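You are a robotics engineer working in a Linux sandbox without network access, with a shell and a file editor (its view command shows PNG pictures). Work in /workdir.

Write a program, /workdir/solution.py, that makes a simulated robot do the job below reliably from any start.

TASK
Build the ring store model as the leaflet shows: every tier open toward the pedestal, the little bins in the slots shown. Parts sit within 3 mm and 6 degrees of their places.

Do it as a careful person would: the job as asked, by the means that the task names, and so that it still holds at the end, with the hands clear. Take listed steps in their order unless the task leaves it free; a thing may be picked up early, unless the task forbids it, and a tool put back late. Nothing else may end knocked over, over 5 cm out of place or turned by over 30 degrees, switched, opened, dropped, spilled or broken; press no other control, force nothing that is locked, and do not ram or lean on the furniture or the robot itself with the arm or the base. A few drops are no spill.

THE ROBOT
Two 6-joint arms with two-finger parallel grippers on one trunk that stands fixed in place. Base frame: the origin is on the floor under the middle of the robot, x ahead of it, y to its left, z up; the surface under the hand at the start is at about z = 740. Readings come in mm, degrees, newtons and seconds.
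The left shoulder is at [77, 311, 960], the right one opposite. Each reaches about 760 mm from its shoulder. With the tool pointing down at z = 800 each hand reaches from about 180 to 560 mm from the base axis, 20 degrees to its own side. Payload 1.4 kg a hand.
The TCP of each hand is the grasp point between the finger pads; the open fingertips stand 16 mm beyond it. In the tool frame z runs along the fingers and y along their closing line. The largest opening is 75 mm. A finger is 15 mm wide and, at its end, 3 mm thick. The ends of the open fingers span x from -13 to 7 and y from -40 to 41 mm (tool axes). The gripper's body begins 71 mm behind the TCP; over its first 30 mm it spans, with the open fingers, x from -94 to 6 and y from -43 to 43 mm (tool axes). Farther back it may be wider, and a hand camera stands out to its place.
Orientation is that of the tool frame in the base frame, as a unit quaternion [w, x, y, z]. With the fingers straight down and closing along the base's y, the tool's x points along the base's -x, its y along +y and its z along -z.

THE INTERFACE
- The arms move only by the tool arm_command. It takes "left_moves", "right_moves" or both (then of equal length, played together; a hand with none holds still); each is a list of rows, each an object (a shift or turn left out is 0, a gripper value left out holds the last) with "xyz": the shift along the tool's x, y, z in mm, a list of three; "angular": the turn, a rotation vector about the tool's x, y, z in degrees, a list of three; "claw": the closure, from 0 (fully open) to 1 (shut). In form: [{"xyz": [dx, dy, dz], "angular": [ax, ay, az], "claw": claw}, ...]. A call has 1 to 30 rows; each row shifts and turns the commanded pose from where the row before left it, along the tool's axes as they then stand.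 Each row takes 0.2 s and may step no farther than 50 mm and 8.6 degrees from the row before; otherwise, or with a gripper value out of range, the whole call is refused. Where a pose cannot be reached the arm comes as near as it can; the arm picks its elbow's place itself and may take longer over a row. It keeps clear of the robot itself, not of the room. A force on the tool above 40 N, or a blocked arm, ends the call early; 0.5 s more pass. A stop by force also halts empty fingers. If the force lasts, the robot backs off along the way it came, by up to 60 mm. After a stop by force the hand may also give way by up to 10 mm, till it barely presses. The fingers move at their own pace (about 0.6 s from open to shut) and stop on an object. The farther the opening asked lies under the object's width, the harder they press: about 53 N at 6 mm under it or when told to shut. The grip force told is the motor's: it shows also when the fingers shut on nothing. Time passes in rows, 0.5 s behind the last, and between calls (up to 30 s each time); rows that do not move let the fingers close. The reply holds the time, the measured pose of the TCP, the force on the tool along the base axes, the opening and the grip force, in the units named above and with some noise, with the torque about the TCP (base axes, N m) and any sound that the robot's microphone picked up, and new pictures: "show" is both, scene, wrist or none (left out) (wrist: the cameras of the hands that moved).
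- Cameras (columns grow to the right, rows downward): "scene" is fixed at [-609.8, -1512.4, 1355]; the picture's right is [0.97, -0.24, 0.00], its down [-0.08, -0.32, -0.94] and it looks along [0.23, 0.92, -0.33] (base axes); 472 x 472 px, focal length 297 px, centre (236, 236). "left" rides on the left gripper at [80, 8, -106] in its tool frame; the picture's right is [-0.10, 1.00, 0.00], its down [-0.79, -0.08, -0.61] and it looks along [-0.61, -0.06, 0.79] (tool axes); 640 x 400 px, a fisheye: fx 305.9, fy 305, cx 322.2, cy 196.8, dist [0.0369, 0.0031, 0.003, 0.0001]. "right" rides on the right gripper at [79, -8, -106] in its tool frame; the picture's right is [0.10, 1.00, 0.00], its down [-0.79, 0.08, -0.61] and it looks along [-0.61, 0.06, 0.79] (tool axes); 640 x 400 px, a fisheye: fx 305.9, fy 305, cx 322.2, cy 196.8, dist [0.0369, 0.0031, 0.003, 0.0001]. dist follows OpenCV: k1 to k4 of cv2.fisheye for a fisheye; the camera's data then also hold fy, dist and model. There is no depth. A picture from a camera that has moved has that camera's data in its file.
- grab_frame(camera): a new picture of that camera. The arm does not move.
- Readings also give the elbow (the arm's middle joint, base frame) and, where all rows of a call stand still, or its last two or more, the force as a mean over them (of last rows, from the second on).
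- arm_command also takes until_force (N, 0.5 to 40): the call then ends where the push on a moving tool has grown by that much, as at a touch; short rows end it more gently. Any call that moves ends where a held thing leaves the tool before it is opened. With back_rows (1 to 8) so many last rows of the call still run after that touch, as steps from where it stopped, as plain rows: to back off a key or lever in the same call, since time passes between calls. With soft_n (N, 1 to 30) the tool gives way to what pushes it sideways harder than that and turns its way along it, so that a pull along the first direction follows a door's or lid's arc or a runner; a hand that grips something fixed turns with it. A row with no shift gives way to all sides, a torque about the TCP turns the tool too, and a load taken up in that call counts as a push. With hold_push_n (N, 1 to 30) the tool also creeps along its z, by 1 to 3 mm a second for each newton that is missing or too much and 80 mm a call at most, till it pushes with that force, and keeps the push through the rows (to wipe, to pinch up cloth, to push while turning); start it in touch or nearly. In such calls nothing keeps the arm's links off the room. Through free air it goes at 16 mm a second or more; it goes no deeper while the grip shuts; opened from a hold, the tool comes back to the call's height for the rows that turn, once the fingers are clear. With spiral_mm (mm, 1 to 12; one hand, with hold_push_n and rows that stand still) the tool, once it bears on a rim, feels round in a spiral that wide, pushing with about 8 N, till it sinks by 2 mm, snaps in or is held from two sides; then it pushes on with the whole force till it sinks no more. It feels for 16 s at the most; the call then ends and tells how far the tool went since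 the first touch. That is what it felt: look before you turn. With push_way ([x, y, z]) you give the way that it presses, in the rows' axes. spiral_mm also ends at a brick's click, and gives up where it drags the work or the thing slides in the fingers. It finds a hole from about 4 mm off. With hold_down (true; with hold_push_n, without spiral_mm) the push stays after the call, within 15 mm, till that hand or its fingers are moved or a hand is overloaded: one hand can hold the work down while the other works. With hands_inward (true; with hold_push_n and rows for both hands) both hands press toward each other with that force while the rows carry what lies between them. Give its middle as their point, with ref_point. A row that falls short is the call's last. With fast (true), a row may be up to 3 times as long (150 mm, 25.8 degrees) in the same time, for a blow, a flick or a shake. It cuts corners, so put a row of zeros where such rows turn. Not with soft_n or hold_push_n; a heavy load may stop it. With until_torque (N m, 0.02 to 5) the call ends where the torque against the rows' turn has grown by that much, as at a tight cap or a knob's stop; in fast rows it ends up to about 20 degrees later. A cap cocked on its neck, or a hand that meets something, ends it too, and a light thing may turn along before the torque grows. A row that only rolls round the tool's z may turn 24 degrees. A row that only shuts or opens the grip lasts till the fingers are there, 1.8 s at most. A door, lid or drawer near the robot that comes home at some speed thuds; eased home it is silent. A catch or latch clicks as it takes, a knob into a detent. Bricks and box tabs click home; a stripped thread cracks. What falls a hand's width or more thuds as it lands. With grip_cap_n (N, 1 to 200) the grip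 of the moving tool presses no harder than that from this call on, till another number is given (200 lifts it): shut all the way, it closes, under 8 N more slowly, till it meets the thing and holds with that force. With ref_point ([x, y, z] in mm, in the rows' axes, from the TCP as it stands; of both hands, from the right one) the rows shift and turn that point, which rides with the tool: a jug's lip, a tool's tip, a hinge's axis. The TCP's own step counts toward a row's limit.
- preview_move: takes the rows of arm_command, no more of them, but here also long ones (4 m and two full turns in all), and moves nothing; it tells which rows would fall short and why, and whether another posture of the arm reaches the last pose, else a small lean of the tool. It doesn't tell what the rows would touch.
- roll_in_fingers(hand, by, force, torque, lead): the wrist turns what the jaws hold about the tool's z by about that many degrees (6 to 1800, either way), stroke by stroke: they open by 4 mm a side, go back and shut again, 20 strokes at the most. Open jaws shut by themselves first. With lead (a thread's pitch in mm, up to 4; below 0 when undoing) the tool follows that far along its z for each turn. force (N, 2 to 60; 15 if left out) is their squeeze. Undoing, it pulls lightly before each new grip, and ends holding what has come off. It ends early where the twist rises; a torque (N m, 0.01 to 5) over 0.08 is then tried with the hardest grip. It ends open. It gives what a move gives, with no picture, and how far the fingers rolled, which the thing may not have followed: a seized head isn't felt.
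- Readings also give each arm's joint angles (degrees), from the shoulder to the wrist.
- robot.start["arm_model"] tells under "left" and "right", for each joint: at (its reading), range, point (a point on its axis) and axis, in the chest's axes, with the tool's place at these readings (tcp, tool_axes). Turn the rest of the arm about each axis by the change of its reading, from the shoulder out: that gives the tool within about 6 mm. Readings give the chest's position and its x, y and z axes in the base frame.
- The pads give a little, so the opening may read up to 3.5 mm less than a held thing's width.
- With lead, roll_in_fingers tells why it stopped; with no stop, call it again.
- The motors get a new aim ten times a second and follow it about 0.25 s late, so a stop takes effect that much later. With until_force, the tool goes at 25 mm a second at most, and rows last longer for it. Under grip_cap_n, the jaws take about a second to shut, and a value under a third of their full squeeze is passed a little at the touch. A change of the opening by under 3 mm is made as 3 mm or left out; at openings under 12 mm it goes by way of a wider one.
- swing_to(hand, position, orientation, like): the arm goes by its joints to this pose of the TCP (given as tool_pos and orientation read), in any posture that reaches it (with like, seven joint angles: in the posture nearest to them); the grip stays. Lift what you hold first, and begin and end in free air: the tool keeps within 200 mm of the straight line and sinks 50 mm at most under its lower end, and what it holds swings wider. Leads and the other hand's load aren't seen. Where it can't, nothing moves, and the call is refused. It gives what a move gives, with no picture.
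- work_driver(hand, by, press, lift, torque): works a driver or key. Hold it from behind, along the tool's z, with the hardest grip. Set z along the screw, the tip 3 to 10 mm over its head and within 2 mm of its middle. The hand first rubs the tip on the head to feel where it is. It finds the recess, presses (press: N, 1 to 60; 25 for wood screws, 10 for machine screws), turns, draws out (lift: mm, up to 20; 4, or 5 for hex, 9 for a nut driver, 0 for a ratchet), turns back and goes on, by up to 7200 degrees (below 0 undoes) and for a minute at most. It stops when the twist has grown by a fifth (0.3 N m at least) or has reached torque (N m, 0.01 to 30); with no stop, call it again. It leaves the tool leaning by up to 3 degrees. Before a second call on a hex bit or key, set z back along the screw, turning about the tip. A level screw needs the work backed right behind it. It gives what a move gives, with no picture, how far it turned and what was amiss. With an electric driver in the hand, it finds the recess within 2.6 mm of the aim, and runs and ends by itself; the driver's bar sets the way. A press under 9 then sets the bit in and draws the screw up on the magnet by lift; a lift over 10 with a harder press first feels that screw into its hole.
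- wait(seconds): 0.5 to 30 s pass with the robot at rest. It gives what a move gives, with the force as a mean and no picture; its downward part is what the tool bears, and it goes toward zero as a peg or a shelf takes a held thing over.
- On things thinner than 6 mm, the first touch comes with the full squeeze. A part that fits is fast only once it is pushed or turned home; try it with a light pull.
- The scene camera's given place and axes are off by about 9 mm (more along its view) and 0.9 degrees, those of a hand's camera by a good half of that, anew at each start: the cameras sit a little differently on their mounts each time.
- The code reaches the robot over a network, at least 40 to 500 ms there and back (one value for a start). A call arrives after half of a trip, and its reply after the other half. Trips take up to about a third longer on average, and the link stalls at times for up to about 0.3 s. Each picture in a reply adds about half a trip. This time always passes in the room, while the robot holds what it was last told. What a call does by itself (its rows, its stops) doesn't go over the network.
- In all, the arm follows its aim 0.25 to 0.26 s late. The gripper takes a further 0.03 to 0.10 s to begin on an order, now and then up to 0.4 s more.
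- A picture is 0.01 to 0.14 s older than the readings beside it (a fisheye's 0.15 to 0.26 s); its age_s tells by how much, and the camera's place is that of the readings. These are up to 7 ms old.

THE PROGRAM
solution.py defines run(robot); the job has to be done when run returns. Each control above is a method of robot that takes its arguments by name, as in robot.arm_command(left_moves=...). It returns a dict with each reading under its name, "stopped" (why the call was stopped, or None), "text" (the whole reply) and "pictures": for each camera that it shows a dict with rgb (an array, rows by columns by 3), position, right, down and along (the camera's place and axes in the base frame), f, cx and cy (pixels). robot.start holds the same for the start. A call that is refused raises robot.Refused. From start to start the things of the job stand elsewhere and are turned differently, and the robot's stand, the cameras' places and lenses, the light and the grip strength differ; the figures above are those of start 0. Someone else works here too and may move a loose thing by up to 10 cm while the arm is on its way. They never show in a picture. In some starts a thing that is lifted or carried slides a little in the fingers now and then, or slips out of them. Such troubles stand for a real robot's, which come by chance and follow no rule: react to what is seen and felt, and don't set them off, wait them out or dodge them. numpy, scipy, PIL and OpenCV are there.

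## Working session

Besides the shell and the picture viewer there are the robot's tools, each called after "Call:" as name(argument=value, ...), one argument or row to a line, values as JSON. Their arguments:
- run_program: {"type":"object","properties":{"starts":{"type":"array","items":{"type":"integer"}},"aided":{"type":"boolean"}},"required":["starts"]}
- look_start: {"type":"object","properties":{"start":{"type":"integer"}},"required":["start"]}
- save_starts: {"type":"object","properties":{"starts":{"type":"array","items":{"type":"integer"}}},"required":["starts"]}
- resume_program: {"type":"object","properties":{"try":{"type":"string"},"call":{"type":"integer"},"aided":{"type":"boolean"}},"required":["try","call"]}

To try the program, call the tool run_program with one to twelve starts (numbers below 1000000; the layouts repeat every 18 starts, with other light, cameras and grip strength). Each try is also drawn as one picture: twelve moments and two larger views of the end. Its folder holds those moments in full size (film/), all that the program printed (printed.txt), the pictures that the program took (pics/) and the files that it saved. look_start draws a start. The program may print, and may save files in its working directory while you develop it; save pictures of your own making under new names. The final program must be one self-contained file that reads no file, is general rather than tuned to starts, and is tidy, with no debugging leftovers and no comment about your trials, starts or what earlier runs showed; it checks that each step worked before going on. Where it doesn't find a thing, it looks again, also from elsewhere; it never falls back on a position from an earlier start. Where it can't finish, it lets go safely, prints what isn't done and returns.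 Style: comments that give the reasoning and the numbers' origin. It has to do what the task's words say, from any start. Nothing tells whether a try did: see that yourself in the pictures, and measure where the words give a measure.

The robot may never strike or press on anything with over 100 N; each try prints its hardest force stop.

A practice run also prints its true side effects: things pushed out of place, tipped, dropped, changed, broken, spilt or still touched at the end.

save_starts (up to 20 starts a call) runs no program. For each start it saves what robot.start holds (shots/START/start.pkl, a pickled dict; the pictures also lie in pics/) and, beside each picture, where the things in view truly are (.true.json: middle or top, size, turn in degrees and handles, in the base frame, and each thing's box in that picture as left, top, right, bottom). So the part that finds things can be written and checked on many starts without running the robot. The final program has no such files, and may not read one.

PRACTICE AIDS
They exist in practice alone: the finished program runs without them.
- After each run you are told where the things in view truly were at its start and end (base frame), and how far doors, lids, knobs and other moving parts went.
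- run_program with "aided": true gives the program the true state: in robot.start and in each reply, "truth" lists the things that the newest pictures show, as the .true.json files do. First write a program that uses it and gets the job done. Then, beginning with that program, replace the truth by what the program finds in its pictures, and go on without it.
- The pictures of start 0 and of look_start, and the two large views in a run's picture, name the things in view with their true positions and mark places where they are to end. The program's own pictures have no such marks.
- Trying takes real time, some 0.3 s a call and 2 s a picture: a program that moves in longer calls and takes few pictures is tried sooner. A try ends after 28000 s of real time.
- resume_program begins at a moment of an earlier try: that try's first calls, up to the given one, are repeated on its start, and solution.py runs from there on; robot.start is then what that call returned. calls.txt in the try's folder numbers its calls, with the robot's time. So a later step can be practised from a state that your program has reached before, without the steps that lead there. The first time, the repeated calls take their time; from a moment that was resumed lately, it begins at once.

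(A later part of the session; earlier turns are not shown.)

```bash
cd /workdir; cat src/30_vision.py
```

```text
# ---------------------------------------------------------------------------
# Pictures, and fitting the shapes' edges to them
# ---------------------------------------------------------------------------

# Weights of red, green and blue that bring out each colour and leave grey at zero.
TINTS = {"blue": (-0.5, -0.5, 1), "orange": (1, -0.8, -0.2), "yellow": (-0.7, 1.7, -1)}


class Picture:
    """A hand camera's fisheye picture, with the arm's state when it was taken."""

    def __init__(self, arm):
        data = arm.reply["pictures"][arm.name]
        self.arm, self.q, self.lag = arm, arm.q, arm.aim - arm.q
        self.pose = arm.camera_pose(self.q, self.lag, arm.errors)
        self.cover = [finger_shape(round(arm.width)), HAND_BODY]
        self.focal = np.array([data["f"], data["fy"]])
        self.centre = np.array([data["cx"], data["cy"]])
        self.dist = np.asarray(data["dist"])
        self.rgb = cv2.GaussianBlur(np.asarray(data["rgb"], np.float32), (0, 0), 0.6)
        # Most of a picture is plain, so the smaller steps between neighbours measure its grain.
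        steps = np.diff(cv2.blur(self.rgb[:200, 100:-100], (1, 3)), axis=1)
        self.grain = max(np.percentile(np.sqrt((steps ** 2).mean(2)), 35), 0.3)

    @property
    def hand(self):
        return self.pose @ inverse(self.arm.eye)

    def bulge(self, angle):
        a, (k1, k2, k3, k4) = angle * angle, self.dist
        return 1 + a * (k1 + a * (k2 + a * (k3 + a * k4)))

    def project(self, points):
        seen = apply(inverse(self.pose), points)
        off = np.hypot(seen[..., 0], seen[..., 1]) + 1e-9
        angle = np.arctan2(off, seen[..., 2])
        return self.centre + self.focal * seen[..., :2] * (angle * self.bulge(angle) / off)[..., None]

    def inside(self, pixels):
        height, width = self.rgb.shape[:2]
        u, v = pixels[..., 0], pixels[..., 1]
        # The lens's circle of 345 px cuts off the corners.
        return ((u > 4) & (u < width - 5) & (v > 4) & (v < height - 5)
                & (np.linalg.norm(pixels - self.centre, axis=-1) < 335))

    def sample(self, pixels):
        pixels = pixels.astype(np.float32)
        return cv2.remap(self.rgb, pixels[..., 0], pixels[..., 1], cv2.INTER_LINEAR, borderMode=cv2.BORDER_REPLICATE)

    def shows(self, points, others=()):
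        """Which points lie in the picture and behind neither the hand nor the others."""
        shown = self.inside(self.project(points))
        if not shown.any():
            return shown
        # Only things near the bundle of rays need a closer look.
        eye, middle = self.pose[:3, 3], points[shown].mean(0)
        spread, way = np.linalg.norm(points[shown] - middle, axis=1).max(), middle - eye
        for shape, T in [*((shape, self.hand) for shape in self.cover), *others]:
            to = apply(T, shape.centre) - eye
            off = to - way * min(max(to @ way / (way @ way), 0), 1)
            if off @ off > (spread + shape.radius) ** 2:
                continue
            back = inverse(T)
            shown[shown] = ~shape.hides(apply(back, eye), apply(back, points[shown]), 0.6)
        return shown

    @lru_cache(maxsize=22)      # of 2 MB each
    def lines(self, tint, blur):
        """The picture's edges in one tint, as vectors at twice their angle, so that clutter cancels when blurred."""
        light = self.rgb.mean(2) + 10
        if tint == "grey":
            shade, faint = np.log(light), 0.02
        else:
            shade, faint = self.rgb @ np.float32(TINTS[tint]) / light, 0.03
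            shade = (shade - np.median(shade) - 0.05).clip(0)
        down, right = np.gradient(cv2.GaussianBlur(shade, (0, 0), 0.7))
        noise = self.grain / cv2.blur(light, (9, 9))
        vectors = np.dstack([down * down - right * right, -2 * down * right])
        vectors /= (down * down + right * right + faint ** 2 + noise ** 2)[..., None]
        return cv2.GaussianBlur(vectors, (0, 0), blur)


class Edges:
    """The edge points of placed shapes (pairs of shape and pose) that a picture should show."""

    def __init__(self, picture, items, others=()):
        found = []
        for n, (shape, T) in enumerate(items):
            i, outward = shape.showing(apply(inverse(T), picture.pose[:3, 3]))
            keep = picture.shows(apply(T, shape.points[i] + 0.25 * outward), [*items[:n], *items[n + 1:], *others])
            i, R = i[keep], T[:3, :3].T
            found.append((apply(T, shape.points[i]), shape.tangents[i] @ R, outward[keep] @ R, shape.kinds[i]))
        self.picture = picture
        self.points, self.tangents, outward, self.kinds = map(np.concatenate, zip(*found))
        self.pixels = picture.project(self.points)
        self.along = unit(picture.project(self.points + 0.2 * self.tangents) - self.pixels)
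        across = self.along[:, ::-1] * [-1, 1]
        out = np.sum((picture.project(self.points + 0.2 * outward) - self.pixels) * across, 1)
        self.across = across * np.where(out < 0, -1, 1)[:, None]

    def __len__(self):
        return len(self.points)

    def peaks(self, reach):
        """Across each edge point, every half pixel within reach: where an edge lies and how strong it is."""
        offsets = np.arange(-reach - 2.5, reach + 2.6, 0.5)
        line = self.pixels[:, None] + offsets[None, :, None] * self.across[:, None]
        profile = sum(self.picture.sample(line + a * self.along[:, None]) for a in (-1.5, 0, 1.5)) / 3
        step = profile[:, 5:-3] - profile[:, 3:-5]
        y = profile @ np.float32([0.7, 0.7, -1.1])
        ridge = (y[:, 3:-5] + y[:, 4:-4] + y[:, 5:-3]) / 3 - (y[:, :-8] + y[:, 8:]) / 2
        kinds = self.kinds[:, None]
        strength = np.where(kinds == YELLOW, ridge, np.where(kinds == BLUE, (step[..., 0] - step[..., 2]) / 2,
                                                             np.sqrt((step * step).mean(2)))).clip(0)
        a, b, c = strength[:, :-2], strength[:, 1:-1], strength[:, 2:]
        peak = (b > a) & (b >= c)
        where = offsets[5:-5] + np.where(peak, 0.25 * (a - c) / np.minimum(a - 2 * b + c, -1e-6), 0)
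        b = np.where(peak, b, 0)
        # A peak counts as far as it stands out of the grain and compares with the strongest near it.
        worth = b ** 2 / (b ** 2 + (4 * self.picture.grain) ** 2) * np.sqrt(b / (b.max(1, keepdims=True) + 1e-6))
        return where, worth

    def match(self, tint):
        """How well edges of the right direction lie at the points: 0 in clutter, 1 at best."""
        if len(self) < 12:
            return 0.0
        pixels = self.pixels[None].astype(np.float32)
        found = cv2.remap(self.picture.lines(tint, 0.7), pixels, None, cv2.INTER_LINEAR)[0]
        u, v = self.along.T
        return float(np.mean(found[:, 0] * (u * u - v * v) + found[:, 1] * 2 * u * v))

    def slopes(self, frame):
        """Pixels across each edge per mm and degree that the shapes move in the frame's axes."""
        G = np.stack([np.sum((self.picture.project(self.points + 0.05 * axis) - self.pixels) * self.across, 1)
                      for axis in frame[:3, :3].T], 1) / 0.05
        return np.hstack([G, np.cross(apply(inverse(frame), self.points), G) * RAD])


Fit = namedtuple("Fit", "move score count information")


def track(picture, items, others, frame, slack, reaches=(6, 3, 2)):
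    """Moves the items as one body onto the picture's edges.

    `slack` is how far they may be off (mm and degrees, in the frame's axes).
    The score is the share of their edge points that the picture confirms.
    """
    prior = np.diag(1 / np.asarray(slack, float) ** 2)
    x, move = np.zeros(6), np.eye(4)
    for reach in reaches:
        edges = Edges(picture, [(shape, move @ T) for shape, T in items], others)
        if len(edges) < 12:
            return Fit(np.eye(4), 0.0, 0, np.zeros((6, 6)))
        where, worth = edges.peaks(reach)
        J, step = edges.slopes(frame @ shift(*x[:3])), np.zeros(6)
        for width in np.geomspace(reach / 2, max(reach / 5, 0.6), 8):
            miss = where - (J @ step)[:, None]
            share = worth * np.exp(-0.5 * (miss / width) ** 2)
            total = share.sum(1)
            miss = (share * miss).sum(1) / (total + 1e-9)
            weight = total / (total + 0.15) / (2 * width) ** 2
            information = (J.T * weight) @ J
            step += np.linalg.solve(information + prior, (J.T * weight) @ miss - prior @ (x + step))
        x += step
        move = frame @ from_vector(x) @ inverse(frame)
    return Fit(move, float(np.mean(total / (total + 0.15))), len(edges), information)


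def search(picture, items, others, frame, spans, steps):
    """The best move of the items on a grid of small shifts and turns; tracking alone can lock onto a wrong edge."""
    edges = Edges(picture, items, others)
    if len(edges) < 12:
        return np.eye(4), 0.0
    grid = np.stack(np.meshgrid(*[np.arange(-a, a + 1e-6, b) for a, b in zip(spans, steps)]), -1).reshape(-1, 6)
    some = slice(None, None, 1 + len(edges) // 250)
    offsets = grid.astype(np.float32) @ edges.slopes(frame)[some].T.astype(np.float32)
    reach = int(min(np.abs(offsets).max() + 3, 45))
    worth = edges.peaks(reach)[1][some].astype(np.float32)
    table = np.minimum(6 * cv2.GaussianBlur(worth, (0, 0), 2.4, sigmaY=0.01), 1)
    table -= 0.5 * table.mean(1, keepdims=True)
    columns = np.clip(np.rint((offsets + reach) * 2).astype(int), 0, table.shape[1] - 1)
    scores = table[np.arange(len(table)), columns].mean(1)
    return frame @ from_vector(grid[scores.argmax()]) @ inverse(frame), float(scores.max())
```

```bash
cd /workdir; cat src/50_find.py
```

```text
# ---------------------------------------------------------------------------
# Finding things on the table
# ---------------------------------------------------------------------------

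# For each kind: the tint in which it stands out, the grid (mm) and the turns that are tried,
# and the least match that counts: a good half of what the real thing gets in a close picture.
Looks = namedtuple("Looks", "tint step yaws least")
LOOKS = {"base": Looks("yellow", 12, np.arange(0, 360, 6), 0.25),
         "leaflet": Looks("grey", 6, np.arange(-15, 15.1, 1.5), 0.35),
         "bin": Looks("blue", 5, np.arange(0, 180, 12), 0.45),
         "beam": Looks("orange", 10, np.arange(0, 360, 6), 0.42),
         "figure": Looks("orange", 5, np.arange(0, 360, 12), 0.28),
         "tier": Looks("grey", 4, np.arange(0, 360, 9), 0.25),
         "sign": Looks("grey", 4, np.arange(0, 180, 9), 0.45),
         "pedestal": Looks("grey", 3, np.zeros(1), 0.35)}
LOOKS = {kind: LOOKS.get(kind) or LOOKS[rest.part]._replace(yaws=np.arange(0, 360, 9)) for kind, rest in RESTS.items()}


@lru_cache(maxsize=None)
def outlines(kind, elevation):
    """For views from every 10 degrees round a shape: 90 of the edge points that show."""
    shape, rows = SHAPES[kind], []
    for azimuth in range(0, 360, 10):
        i = shape.showing(shape.centre + (rot(2, azimuth) @ rot(1, -elevation))[:3, 0] * 300)[0]
        if kind == "base":
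            i = i[shape.kinds[i] == YELLOW]
        rows.append(i[np.linspace(0, len(i) - 1, 90).astype(int)] if len(i) else np.zeros(90, int))
    return np.array(rows)


def sweep(picture, kind, spots, yaws):
    """How well the picture's edges fit the kind standing at each spot and turned by each yaw."""
    shape, looks, eye = SHAPES[kind], LOOKS[kind], picture.pose[:3, 3]
    lines = picture.lines(looks.tint, 0.4 * looks.step)
    turns = np.array([rot(2, yaw)[:3, :3].T for yaw in yaws])
    scores = np.zeros((len(spots), len(yaws)))
    # Within a tile of 10 by 10 spots, the picture of each point moves in proportion.
    tiles = np.unique((spots - spots.min(0)) // (10 * looks.step), axis=0, return_inverse=True)[1].ravel()
    for tile in range(tiles.max() + 1):
        middle = spots[tiles == tile].mean(0)
        x, y, z = unit(eye - middle - [0, 0, shape.centre[2]])
        views = outlines(kind, 15 * round(np.arcsin(z) / RAD / 15))
        i = views[np.rint((np.arctan2(y, x) / RAD - yaws) / 10).astype(int) % 36]
        points = shape.points[i] @ turns + middle
        pixels = picture.project(points)
        u, v = np.moveaxis(unit(picture.project(points + shape.tangents[i] @ turns) - pixels), -1, 0)
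        expected = np.stack([u * u - v * v, 2 * u * v], -1)
        # Edges along the commonest direction and the rest must both fit, else the table's edge would do.
        along = np.sum(expected * unit(expected.mean(1, keepdims=True)), -1, keepdims=True) > 0
        weights = [expected * part / (part.sum(1, keepdims=True) + 1) for part in (along, ~along)]
        weights = np.stack(weights, -1).reshape(len(yaws), -1, 2).astype(np.float32)
        slopes = np.stack([picture.project(points + axis) - pixels for axis in np.eye(3)[:2]]).reshape(2, -1)
        where = (spots[tiles == tile] - middle)[:, :2].astype(np.float32) @ slopes.astype(np.float32)
        where += pixels.ravel().astype(np.float32)
        found = cv2.remap(lines, where.reshape(len(where), -1, 2), None, cv2.INTER_NEAREST)
        both = found.reshape(len(where), len(yaws), -1).transpose(1, 0, 2) @ weights
        scores[tiles == tile] = np.sqrt(both.clip(0).prod(-1)).T
    return scores


def grid(low, high, step, z):
    x, y = np.meshgrid(*[np.arange(a, b + 1e-6, step) for a, b in zip(low, high)])
    return np.stack([x.ravel(), y.ravel(), np.full(x.size, z)], 1)


def guesses(picture, kind, spots, yaws, count):
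    """The best distinct poses of a sweep, with their scores."""
    scores, found = sweep(picture, kind, spots, yaws), []
    step, period = LOOKS[kind].step, SYMMETRY.get(kind, 360)
    for _ in range(count):
        i, j = np.unravel_index(scores.argmax(), scores.shape)
        found.append((scores[i, j], upright(*spots[i], yaws[j])))
        near = np.linalg.norm(spots - spots[i], axis=1) < 4.5 * step
        scores[np.ix_(near, np.abs(wrap(yaws - yaws[j], period)) < 25)] = -1
    return found


def match(picture, kind, pose, others):
    tint = "grey" if RESTS[kind].part in ("base", "figure") else LOOKS[kind].tint
    return Edges(picture, [(SHAPES[kind], pose)], others).match(tint)


class Sighting:
    """A thing fitted to one picture, starting within `off` mm of where it is."""

    def __init__(self, picture, kind, pose, others=(), off=5.0):
        shape, middle = SHAPES[kind], shift(*SHAPES[kind].centre)
        turn = 0.01 if kind == "pedestal" else off / shape.radius / RAD
        # Far off, it is the camera that is not yet calibrated. A fallen part may lie aslant.
        reaches, tilt = (20, 14, 9, 6, 4, 3, 2), 4 if off > 15 else 0.5 if kind == RESTS[kind].part else 3
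        if off <= 15:
            spans, steps = (off, off, off / 2, 0, 0, turn), (off / 4, off / 4, off / 2, 1, 1, turn / 2)
            pose = search(picture, [(shape, pose)], others, pose @ middle, spans, steps)[0] @ pose
            reaches = (4, 3, 2)
        fit = track(picture, [(shape, pose)], others, pose @ middle, (off, off, off, tilt, tilt, turn), reaches)
        self.picture, self.score, self.count = picture, fit.score, fit.count
        self.match = match(picture, kind, fit.move @ pose, others)
        self.seen = inverse(picture.pose) @ fit.move @ pose
        # Besides the fit's own doubt: the arm's model holds to 0.7 mm and 0.2 degrees, and
        # a shape that is 0.4 mm too large or small seems nearer or farther.
        depth = apply(inverse(self.seen @ middle), [0, 0, 0]) * 0.4 / shape.radius
        doubt = np.linalg.inv(fit.information + 1e-4 * np.eye(6)) + np.diag([0.5] * 3 + [0.04] * 3)
        doubt[:3, :3] += np.outer(depth, depth)
        self.weight = np.linalg.cholesky(np.linalg.inv(doubt)).T

    @property
    def pose(self):
        return self.picture.pose @ self.seen


class Thing:
    """A part, the base or the leaflet.

    `place` is where on the model it has been built in; `failed` lists the arms and grasps that went
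    wrong where it stands; `moves` counts its moves; `lost` says that it has to be looked for again.
    """

    def __init__(self, kind, pose, sightings=()):
        self.kind, self.pose, self.sightings = kind, pose, list(sightings)
        self.place, self.failed, self.moves, self.lost = None, [], 0, False

    @property
    def shape(self):
        return SHAPES[self.kind]

    @property
    def part(self):
        return RESTS[self.kind].part

    @property
    def loose(self):
        return self.place is None and self.kind not in ("base", "leaflet")

    @property
    def item(self):
        return self.shape, self.pose

    @property
    def match(self):
        """The sightings' mean match; a thing that few pictures confirm counts for less."""
        return sum(s.match for s in self.sightings) / (len(self.sightings) + 0.2)


# How far the entries of Arm.errors are expected to be off.
ERROR_SIZES = np.array([3.0] * 6 + [0.4] * 6 + [8.0] * 3 + [1.2] * 3 + [8.0] * 3 + [0.8] * 3)


def calibrate(arms, things, pictures):
    """Finds the arms' errors and the things' places that best explain all sightings of upright things."""
    owners, sightings = zip(*[(n, s) for n, thing in enumerate(things) for s in thing.sightings])
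    cameras = [pictures.index(s.picture) for s in sightings]
    middles = np.array([shift(*things[n].shape.centre) for n in owners])
    seen = np.array([s.seen for s in sightings]) @ middles
    weights = np.array([s.weight for s in sightings])

    @lru_cache(maxsize=8)
    def camera_poses(errors):
        errors = np.reshape(errors, (-1, 24))
        return np.array([p.arm.camera_pose(p.q, p.lag, errors[arms.index(p.arm)]) for p in pictures])

    def places(x):
        return np.array([upright(a, b, t.pose[2, 3], yaw) for t, (a, b, yaw) in zip(things, x[48:].reshape(-1, 3))])

    def misses(x):
        E = inverse(places(x)[list(owners)] @ middles) @ camera_poses(tuple(x[:48]))[cameras] @ seen
        turn = (E[:, [2, 0, 1], [1, 2, 0]] - E[:, [1, 2, 0], [2, 0, 1]]) / 2 / RAD
        miss = np.einsum("nij,nj->ni", weights, np.hstack([E[:, :3, 3], turn]))
        # A sighting that misses by far is a wrong fit; it must not pull in proportion.
        miss /= (1 + np.sum(miss ** 2, 1, keepdims=True) / 16) ** 0.3
        return np.r_[miss.ravel(), x[:48] / np.tile(ERROR_SIZES, 2)]

    start = np.r_[arms[0].errors, arms[1].errors, np.ravel([[*t.pose[:2, 3], yaw_of(t.pose)] for t in things])]
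    x = least_squares(misses, start, method="lm", ftol=1e-4, x_scale="jac").x
    arms[0].errors, arms[1].errors = x[:24], x[24:48]
    for thing, pose in zip(things, places(x)):
        thing.pose = pose
    for picture, pose in zip(pictures, camera_poses(tuple(x[:48]))):
        picture.pose = pose
    return misses(x)[:-48].reshape(-1, 6)


def sight_base(picture, built=()):
    """The base in a picture whose camera may be off by several degrees, or None. `built` is in the base's frame."""
    found = guesses(picture, "base", grid((260, -360), (660, 360), 12, PLATE_Z), LOOKS["base"].yaws, 3)
    sightings = [Sighting(picture, "base", pose, [(shape, pose @ T) for shape, T in built], 20)
                 for score, pose in found if score > 0.06]
    best = max(sightings, key=lambda s: s.score, default=None)
    # Right fits score 0.7 or more; a fit that is one tower off gets about 0.55.
    return best if best and best.score > 0.67 and best.count > 300 else None


def alike(kind, a, b, within):
    return gap(a, b) < 1.5 * within and abs(wrap(yaw_of(a) - yaw_of(b), SYMMETRY.get(kind, 360))) < 14


def clear_view(picture, kind, points, others=()):
    """Which points the picture shows from near enough and from well above; the leaflet is large and upright."""
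    rays = picture.pose[:3, 3] - points
    good = (np.linalg.norm(rays, axis=1) < 550) & (unit(rays)[:, 2] > 0.4) | (kind == "leaflet")
    good[good] = picture.shows(points[good], others)
    return good


def sight_all(pictures, kind, pose, others, off):
    """Sightings of a thing in the (at most four) pictures that show the most of it, the nearest first."""
    shape = SHAPES[kind]
    points = apply(pose, shape.points[::len(shape.points) // 40])
    ranked = sorted(((clear_view(p, kind, points, others).mean(), np.linalg.norm(p.pose[:3, 3] - pose[:3, 3]), n)
                     for n, p in enumerate(pictures)), key=lambda view: -view[0] ** 2 / view[1])
    return [Sighting(pictures[n], kind, pose, others, off) for share, _, n in ranked[:4] if share > 0.4]


def tell_underside(beam):
    """The beam's outline is the same both ways up, so its kind and pose are corrected by where its holes show."""
    evidence = 0.0
    for sighting, angle, side in product(beam.sightings, TOWER_ANGLES, (-1, 1)):
        picture, pose = sighting.picture, sighting.pose @ RESTS[beam.kind].pose
        eye = apply(inverse(pose), picture.pose[:3, 3])
        z = 18 * (eye[2] > 9)       # the face that is in view
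        hole, beside = (on_beam(angle, grid((side * x - 2, -2), (side * x + 2, 2), 1, z)) for x in (24.5, 14))
        points = apply(pose, np.array([hole, beside]))
        if picture.shows(points.reshape(-1, 3)).all():
            darkest = picture.sample(picture.project(points)).mean(2).min(1) + 10
            # A hole is darker by a third or more; the more squarely the face is seen, the more that counts.
            squarely = unit(hole.mean(0) - eye)[2]
            evidence += (0.85 - darkest[0] / darkest[1]) * squarely * abs(squarely)
    if evidence < 0:
        pose = beam.pose @ RESTS[beam.kind].pose @ shift(0, 0, 18) @ rot(1, 180)
        beam.kind = min(KINDS["beam"], key=lambda kind: tilt_of(pose @ inverse(RESTS[kind].pose)))
        beam.pose = pose @ inverse(RESTS[beam.kind].pose)


def free_spots(spots, kind, known):
    """Spots where a thing of this kind could stand without running into a known one."""
    shape = SHAPES[kind]
    room = 0 if kind in KINDS["beam"] else 0.8 * np.minimum(-shape.low, shape.high)[:2].min()
    for thing in known:
        local = apply(inverse(thing.pose), spots)
        outside = np.maximum(thing.shape.low - local, local - thing.shape.high)[:, :2].max(1)
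        if thing.kind == "base" and (np.abs(local[:, 2]) < 1).all():
            sticker = np.linalg.norm(local[:, :2] - [STICKER_COLUMNS[1], STICKER_ROWS[1]], axis=1)
            spots = spots[(outside < 0) & (sticker > 42)]       # its squares would pass for a tier or a bin
        elif thing.part == "beam":      # other things can stand within its bow
            spots = spots[thing.shape.depth(local + 9 * UP) > room]
        else:
            spots = spots[outside > room]
    return spots


def candidates(kind, count, pictures, known, area):
    """Things of a kind that the pictures may show at these spots; there are at most `count` real ones."""
    shape, looks, others, proposals = SHAPES[kind], LOOKS[kind], [thing.item for thing in known], []
    # Each spot is tried in the four nearest pictures that show it.
    middles = area + shape.centre * UP
    ranges = np.array([np.where(clear_view(p, kind, middles), np.linalg.norm(middles - p.pose[:3, 3], axis=1), np.inf)
                       for p in pictures])
    for picture, near in zip(pictures, np.isfinite(ranges) & (ranges <= np.sort(ranges, 0)[:4][-1])):
        spots = area[near]
        # Only spots with edges about them are worth a sweep.
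        busy = cv2.blur(np.linalg.norm(picture.lines(looks.tint, 0.4 * looks.step), axis=2), (41, 41))
        u, v = picture.project(spots + shape.centre * UP).astype(int).T
        spots = spots[busy[v, u] > (0.05 if looks.tint == "grey" else 0.01)]
        if len(spots):
            proposals += [(*guess, picture) for guess in guesses(picture, kind, spots, looks.yaws, 3 * count + 2)]
    tried, found = [], []
    for _, pose, picture in sorted(proposals, key=lambda proposal: -proposal[0]):
        if len(tried) < 20 + 10 * count and not any(alike(kind, pose, other, looks.step) for other in tried):
            tried.append(pose)
            first = Sighting(picture, kind, pose, others, 1.2 * looks.step)
            if first.match > 0.8 * looks.least and not any(alike(kind, first.pose, t.pose, 6) for t in found):
                # A tier looks much the same when turned half round, so both ways compete.
                for turn in (0, 180) if kind == "tier" else (0,):
                    found.append(Thing(kind, levelled(first.pose @ rot(2, turn), pose[2, 3])))
                    found[-1].sightings = sight_all(pictures, kind, found[-1].pose, others, 6) or [first][turn:]
    return found


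def find(kinds, count, pictures, known, low, high, levels=(TABLE_Z,)):
    """Up to `count` more things of these kinds between two corners of the table."""
    found, best = [], []
    for kind, level in product(kinds, levels):
        area = free_spots(grid(low, high, LOOKS[kind].step, level), kind, known)
        if len(area):
            found += candidates(kind, count, pictures, known, area)
    for thing in sorted(found, key=lambda thing: -thing.match):
        apart = all(gap(thing.pose, other.pose) > 1.1 * thing.shape.radius for other in best)
        free = len(free_spots(thing.pose[None, :3, 3], thing.kind, [other for other in known if other.loose]))
        if len(best) < count and thing.match > LOOKS[thing.kind].least and apart and free:
            best.append(thing)
    return best


def calibrate_eye(arm, pictures):
    """Finds where the fingers stand before the camera; only they stay sharp in the median of the pictures.

    The camera can be some 20 mm off its nominal place along its view. Returns how well the fingers match.
    """
    picture = copy(pictures[0])
    picture.rgb, picture.cover = np.median([p.rgb for p in pictures[-12:]], 0), []
    picture.grain /= 2
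    fingers, body = finger_shape(round(OPEN)), Shape([box(-102, 16, -70, 70, -95, -45)], spacing=50)
    fits = []
    for depth in range(-32, 33, 3):
        hand = picture.pose @ shift(0, 0, depth) @ inverse(CAMERA_MOUNTS[arm.name])
        spans, steps = (18, 18, 0, 0, 0, 0), (0.75, 0.75, 1, 1, 1, 1)
        hand = search(picture, [(fingers, hand)], [(body, hand)], picture.pose, spans, steps)[0] @ hand
        for reaches in (4, 3), (3, 2):
            hand = track(picture, [(fingers, hand)], [(body, hand)], hand, [3] * 3 + [0.2] * 3, reaches).move @ hand
        fits.append((Edges(picture, [(fingers, hand)], [(body, hand)]).match("grey"), hand))
    best, hand = max(fits, key=lambda fit: fit[0])
    arm.eye = inverse(hand) @ picture.pose
    return best


def read_bin_plan(sightings):
    """The sticker's blue squares by level and tower, or None if no picture shows them all."""
    squares = np.array([[x, y, 0] for y in STICKER_ROWS for x in STICKER_COLUMNS])
    shades = []
    for sighting in sightings:
        points = apply(sighting.pose, squares)
        if clear_view(sighting.picture, "base", points).all():
            rgb = sighting.picture.sample(sighting.picture.project(points)[None])[0]
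            shades.append(rgb @ TINTS["blue"] / (rgb.mean(1) + 10))
    # Blue squares have a shade of 0.7 or more, white ones stay under 0.15 in any light.
    return (np.median(shades, 0) > 0.35).reshape(3, 3) if shades else None
```

```bash
cd /workdir; cat src/40_arm.py
```

```text
# ---------------------------------------------------------------------------
# The arms
# ---------------------------------------------------------------------------

# Link lengths and joint ranges are those of robot.start["arm_model"]; its third joint is fixed.
SIDES = {"left": 1, "right": -1}
UPPER_ARM, FOREARM, FOREARM_BEND = 264.0, np.hypot(245, 60), np.arctan2(60, 245) / RAD
JOINT_LOW = np.array([-148, -88, 2, -88, 2, -118.0])
JOINT_HIGH = np.array([173, 118, 175, 88, 178, 118.0])
LEAST_BEND = 11     # degrees; the elbow is only stretched so far where nothing else reaches
WRIST_TO_TCP = np.array([44, 0, 166.3])
# The cameras' given places and axes on the hands, as shift and rotation vector.
CAMERA_MOUNTS = {"left": from_vector([79.39, 8.05, -106.06, -28.47, -31.33, 91.73]),
                 "right": from_vector([79.48, -7.88, -107.52, -30.59, -27.7, 81.06])}
OPEN = 75.0
# Degrees by which friction keeps each joint behind its command (measured in free air).
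FRICTION_LAG = np.array([0.3, 1.2, 0.75, 0.65, 0.57, 0.6])
RUN_IN = np.array([0.6, 1.2, 1.2, 1.2, 0.8, 0.8])       # degrees of travel after which a joint slides steadily
SHOULDER = np.eye(6)[1]
PADS = shift(-2, 0, 8)      # about the middle of where the pads touch a part
SWING = 28.0                # degrees that a part held 30 mm or more off its middle may swing down in the fingers
HAND_BODY = Shape([box(-102, 13, -63, 63, -95, -54)], spacing=50)      # covers all that the hand hides of a picture


def arm_frames(side, q):
    """Poses of the elbow, the wrist and the tool at these joint angles (or at each of a stack)."""
    q = np.moveaxis(q, -1, 0)
    shoulder = shift(60, 300 * side, 960) @ rot(2, -side * q[0]) @ shift(20, 0, 0) @ rot(1, q[1])
    elbow = shoulder @ shift(0, 0, UPPER_ARM) @ rot(1, q[2] - 90)
    wrist = elbow @ shift(245, 0, 60) @ rot(1, q[3])
    flange = wrist @ shift(74, 0, 0) @ rot(2, side * (q[4] - 90)) @ rot(0, -side * q[5]) @ rot(1, 90)
    return elbow, wrist, flange @ shift(*WRIST_TO_TCP)


def tool_pose(side, q):
    return arm_frames(side, q)[2]


def joint_angles(side, T):
    """Joint angles (elbow up) for one tool pose or a stack of them; NaN out of reach."""
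    R = T[..., :3, :3]
    x, y, z = np.moveaxis(T[..., :3, 3] - R @ WRIST_TO_TCP - [60, 300 * side, 960], -1, 0)
    turn = np.arctan2(y, x)
    c, s = np.cos(turn), np.sin(turn)

    def in_arm_plane(v):
        return c * v[..., 0] + s * v[..., 1], c * v[..., 1] - s * v[..., 0], v[..., 2]

    (zx, zy, zz), (_, yy, _), (_, xy, _) = (in_arm_plane(R[..., :, k]) for k in (2, 1, 0))
    dip, swing, roll = np.arctan2(-zz, zx), np.arcsin(np.clip(zy, -1, 1)), np.arctan2(xy, yy)
    out, up = np.hypot(x, y) - 20 - 74 * np.cos(dip), z + 74 * np.sin(dip)
    span = np.hypot(out, up)
    with np.errstate(invalid="ignore"):
        elbow = np.arccos((UPPER_ARM ** 2 + FOREARM ** 2 - span ** 2) / (2 * UPPER_ARM * FOREARM))
        rise = np.arccos((UPPER_ARM ** 2 + span ** 2 - FOREARM ** 2) / (2 * UPPER_ARM * span))
    q1, q2 = 90 - (np.arctan2(up, out) + rise) / RAD, 180 - elbow / RAD + FOREARM_BEND
    return np.stack([-side * turn / RAD, q1, q2, dip / RAD - q1 - q2 + 90, 90 + side * swing / RAD,
                     -side * roll / RAD], -1)


def joint_room(q, bend=20):
    """Degrees left to the nearest joint limit; the stretched elbow counts as one, `bend` degrees early."""
    room = np.minimum(q - JOINT_LOW, JOINT_HIGH - q).min(-1)
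    return np.nan_to_num(np.minimum(room, q[..., 2] - FOREARM_BEND - bend), nan=-99)


def hand_down(yaw, pitch=0.0, roll=0.0):
    """Fingers down, the camera on the side opposite to yaw; a pitch swings the camera down."""
    return rot(2, yaw) @ rot(1, -pitch) @ rot(0, roll) @ rot(1, 180)


class Setback(Exception):
    """A step went wrong in a way that another try may mend."""


class Failed(Exception):
    """The job cannot be finished."""


class Arm:
    """One arm, with a model of where its hand truly is.

    `errors` holds the joints' zero offsets (6), the share of a joint's lag behind
    its command that the link lags again (6), the camera's mount (6) and the
    shoulder's seat (6). `eye` is the camera's pose as seen from the fingers.
    """

    def __init__(self, robot, name):
        self.robot, self.name, self.side = robot, name, SIDES[name]
        self.shoulder = np.array([60, 300 * self.side, 960])
        self.errors = np.zeros(24)
        self.eye = CAMERA_MOUNTS[name]
        self.sag = np.zeros(6)      # the part of each joint's lag that is the same both ways
        self.doubt = 4.0            # the variance of that, relative to a single reading's
        self.way = np.ones(6)       # the direction in which each joint ended the last run-in
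        self.load = self.grasp = self.held = None       # the thing in the fingers, and its pose in the hand's frame
        self.holds = []             # that pose as it has been seen so far
        self.origin = None          # where on the table that thing came from
        self.read(robot.start)
        self.aim = self.q.copy()

    def read(self, reply):
        # Joint angles come in tenths of a degree; the tool's place, in tenths of a mm, refines them.
        q = np.delete(np.array(reply[self.name + "_joint angles"], float), 2)
        place = tool_pose(self.side, q)[:3, 3]
        J = np.array([tool_pose(self.side, q + 0.01 * e)[:3, 3] - place for e in np.eye(6)]).T / 0.01
        miss = reply[self.name + "_tool_pos"] - place
        self.q = q + J.T @ np.linalg.solve(J @ J.T + 4 * np.eye(3), miss)
        self.width = reply[self.name + "_gripper_width"]
        self.force = np.array(reply[self.name + "_contact_force"])
        self.reply = reply

    def seat(self, errors):
        middle = shift(*self.shoulder - 40 * UP)
        return middle @ from_vector(errors[18:]) @ inverse(middle)

    def camera_pose(self, q, lag, errors):
        tool = tool_pose(self.side, q + errors[:6] + errors[6:12] * lag)
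        return self.seat(errors) @ tool @ CAMERA_MOUNTS[self.name] @ from_vector(errors[12:18])

    def hand_at(self, q):
        return self.camera_pose(q, 0, self.errors) @ inverse(self.eye)

    @property
    def links(self):
        """The joint readings that would put the links where they are if no joint lagged."""
        return self.q + self.errors[6:12] * (self.aim - self.q)

    @property
    def hand(self):
        return self.hand_at(self.links)

    @property
    def lever(self):
        """The arm (mm) by which the held part's weight turns it about the closing line."""
        return np.cross(apply(inverse(PADS) @ self.held, self.load.shape.centre), -self.hand[2, :3])[1]

    @property
    def may_dangle(self):
        """The beam, held off its middle, swings right down if the grip gives at all."""
        return self.load is not None and self.load.part == "beam" and abs(self.lever) > 25

    def swung(self, share=1.0):
        """The held part's pose in the hand if its weight were to turn it about the pads."""
        return PADS @ rot(1, share * SWING * np.clip(self.lever / 30, -1, 1)) @ inverse(PADS) @ self.held

    def joints_for(self, hand):
        """Readings at which the hand truly has this pose (or each of a stack)."""
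        mount = CAMERA_MOUNTS[self.name] @ from_vector(self.errors[12:18])
        tool = inverse(self.seat(self.errors)) @ hand @ self.eye @ inverse(mount)
        return joint_angles(self.side, tool) - self.errors[:6]

    def command(self, aims, opening=None, look=False, **options):
        """Sends the arm through these joint aims, a row each; `look` takes a picture at the end."""
        aims, rows, last = np.clip(aims, JOINT_LOW + 0.2, JOINT_HIGH - 0.2), [], tool_pose(self.side, self.aim)
        for aim in aims:
            pose = tool_pose(self.side, aim)
            step = to_vector(inverse(last) @ pose)
            rows.append({"xyz": step[:3].tolist(), "angular": step[3:].tolist()})
            last = pose
        if opening is not None:
            rows[0]["claw"] = float(np.clip(1 - opening / OPEN, 0, 1))
        # A picture is up to 0.26 s old, so the arm first stands still for two rows.
        rows += [{"xyz": [0, 0, 0]}] * 2 * look
        for i in range(0, len(rows), 30):
            if look and i + 30 >= len(rows):
                options["show"] = "wrist"
            self.read(self.robot.arm_command(**{self.name + "_moves": rows[i:i + 30]}, **options))
            if self.reply["stopped"] or "out of reach" in self.reply["text"]:
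                why = self.reply["stopped"] or "a pose was out of reach"
                self.swing(self.q)
                raise Setback(f"the {self.name} arm fell short: {why}")
        self.aim = aims[-1]
        return Picture(self) if look else None

    def swing(self, q):
        """Rows count from the commanded pose, which is not known at the start or after a stop; a swing sets it."""
        T = tool_pose(self.side, q)
        x, y, z, w = Rotation.from_matrix(T[:3, :3]).as_quat()
        self.aim = q.copy()
        self.read(self.robot.swing_to(hand=self.name, position=T[:3, 3].tolist(), orientation=[w, x, y, z],
                                      like=np.insert(self.q, 2, 0).tolist()))

    def grip(self, opening, **options):
        return self.command([self.aim], opening, **options)

    def lead(self, way):
        """How far ahead of each link its joint must be commanded to keep it moving this way."""
        return (self.sag + way * FRICTION_LAG) * (1 - self.errors[6:12])

    def leading(self, path, pace):
        """Aims along a path of joint readings at `pace` mm a row, each joint's command leading by its lag."""
        aims, q, aim = [], self.links, self.aim
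        for goal in path:
            step = np.abs(goal - q)
            reach = np.linalg.norm(tool_pose(self.side, goal)[:3, 3] - tool_pose(self.side, q)[:3, 3])
            count = int(np.ceil(max(reach / pace, step.sum() / (0.25 * pace + 1), step.max() / (0.12 * pace + 1), 1)))
            lead = np.where(step > 0.03, self.lead(np.sign(goal - q)), aim - q)
            aims += [q + (goal - q) * (k + 1) / count + lead for k in range(count)]
            q, aim = goal, aims[-1]
        return aims

    def follow(self, path, pace=40.0, **options):
        if not np.isfinite(path).all():
            raise Setback(f"the {self.name} arm does not reach there")
        self.doubt += np.abs(path[-1] - self.q).max() / 8       # the sag changes with the posture
        return self.command(self.split(self.leading(path, pace)), **options)

    def split(self, aims):
        """Adds aims wherever a row would pass the limits of 50 mm and 8.6 degrees."""
        out, last = [], self.aim
        for aim in aims:
            step = to_vector(inverse(tool_pose(self.side, last)) @ tool_pose(self.side, aim))
            count = int(max(np.linalg.norm(step[:3]) / 46, np.linalg.norm(step[3:]) / 8)) + 1
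            out += [last + (aim - last) * (k + 1) / count for k in range(count)]
            last = aim
        return out

    def sunk(self, q, depth):
        """Joint readings at which the shoulder alone has taken the hand down by so many mm."""
        return q + SHOULDER * depth / (self.hand_at(q) - self.hand_at(q + SHOULDER))[2, 3]

    def column(self, hand, rise, step):
        """Joint readings from a hand pose straight up; where the arm's reach ends, the shoulder alone goes on."""
        heights, step = np.linspace(0, rise, int(np.ceil(abs(rise) / step)) + 1, retstep=True)
        path = self.joints_for(np.array([raised(hand, height) for height in heights]))
        if joint_room(path[0], LEAST_BEND) < -8:
            raise Setback(f"the {self.name} arm does not reach there")
        straight = np.logical_and.accumulate(joint_room(path) > 0).sum()
        for i in range(max(straight, 1), len(path)):
            path[i] = self.sunk(path[i - 1], -step)
        return path

    def lift(self, rise, **options):
        return self.follow(self.column(self.hand, rise, 8)[1:], 8, **options)

    def run_in(self, goal, rise):
        """Comes down to a pose from `rise` mm above it.

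        Friction makes a joint's resting place depend on the side it came from, so every
        joint is first taken back far enough to arrive the way it will go on further down.
        """
        path = self.column(goal, rise, 4)[::-1]
        travel = path[-1] - path[0]
        onward = np.nan_to_num(self.joints_for(raised(goal, -30)) - path[-1])
        self.way = np.where(np.abs(onward) > 0.25, np.sign(onward), self.way)
        self.way[1] = 1     # the shoulder always arrives sinking, so that going back lifts the hand
        back = self.way * np.maximum(RUN_IN - self.way * travel, 0)
        path -= back * np.linspace(1, -0.5, len(path)).clip(0)[:, None]
        aims = self.leading([path[0]], 15.0)[:-1] + [path[0] + self.lead(-self.way)] * 2
        aims += list(path + self.lead(self.way))
        self.command(self.split(aims + aims[-1:] * 4))      # the joints creep on for about a second
        # They also stick and slip, so that one reading of their lag counts only in part.
        gain = self.doubt / (self.doubt + 1)
        self.sag += gain * (self.aim - self.q - self.sag - self.way * FRICTION_LAG)
        self.doubt = gain + 0.12

    def line_up(self, goal, rise, within, points=np.zeros((1, 3))):
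        """Runs in to a pose in free air until the readings put these points of the hand within so many mm sideways."""
        for attempt in range(10):
            self.run_in(goal, 14 if attempt else rise)
            high = self.hand[2, 3] - goal[2, 3]
            misses = apply(self.hand_at(self.sunk(self.links, high)), points) - apply(goal, points)
            if np.linalg.norm(misses[:, :2], axis=1).max() < within * (1 + attempt / 10) and abs(high) < 4:
                return

    def go_on(self, step, rows, **options):
        """Moves the joints on from a run-in. They keep their lead, so those that stand still are not jolted."""
        return self.command(self.split([self.aim + step * (k + 1) / rows for k in range(rows)]), **options)

    def lower(self, depth, **options):
        """Goes straight down from a run-in, as nearly as the shoulder can without turning back."""
        step = self.joints_for(raised(self.hand, -depth)) - self.links
        step[1] = max(step[1], 0)
        step *= depth / (self.hand - self.hand_at(self.links + step))[2, 3]
        return self.go_on(step, int(depth / 5) + 1, **options)

    def sink(self, depth, **options):
        """Goes down from a run-in by the shoulder alone: along an arc, but one that friction cannot alter."""
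        return self.go_on(self.sunk(self.links, depth) - self.links, int(depth / 3) + 1, **options)
```

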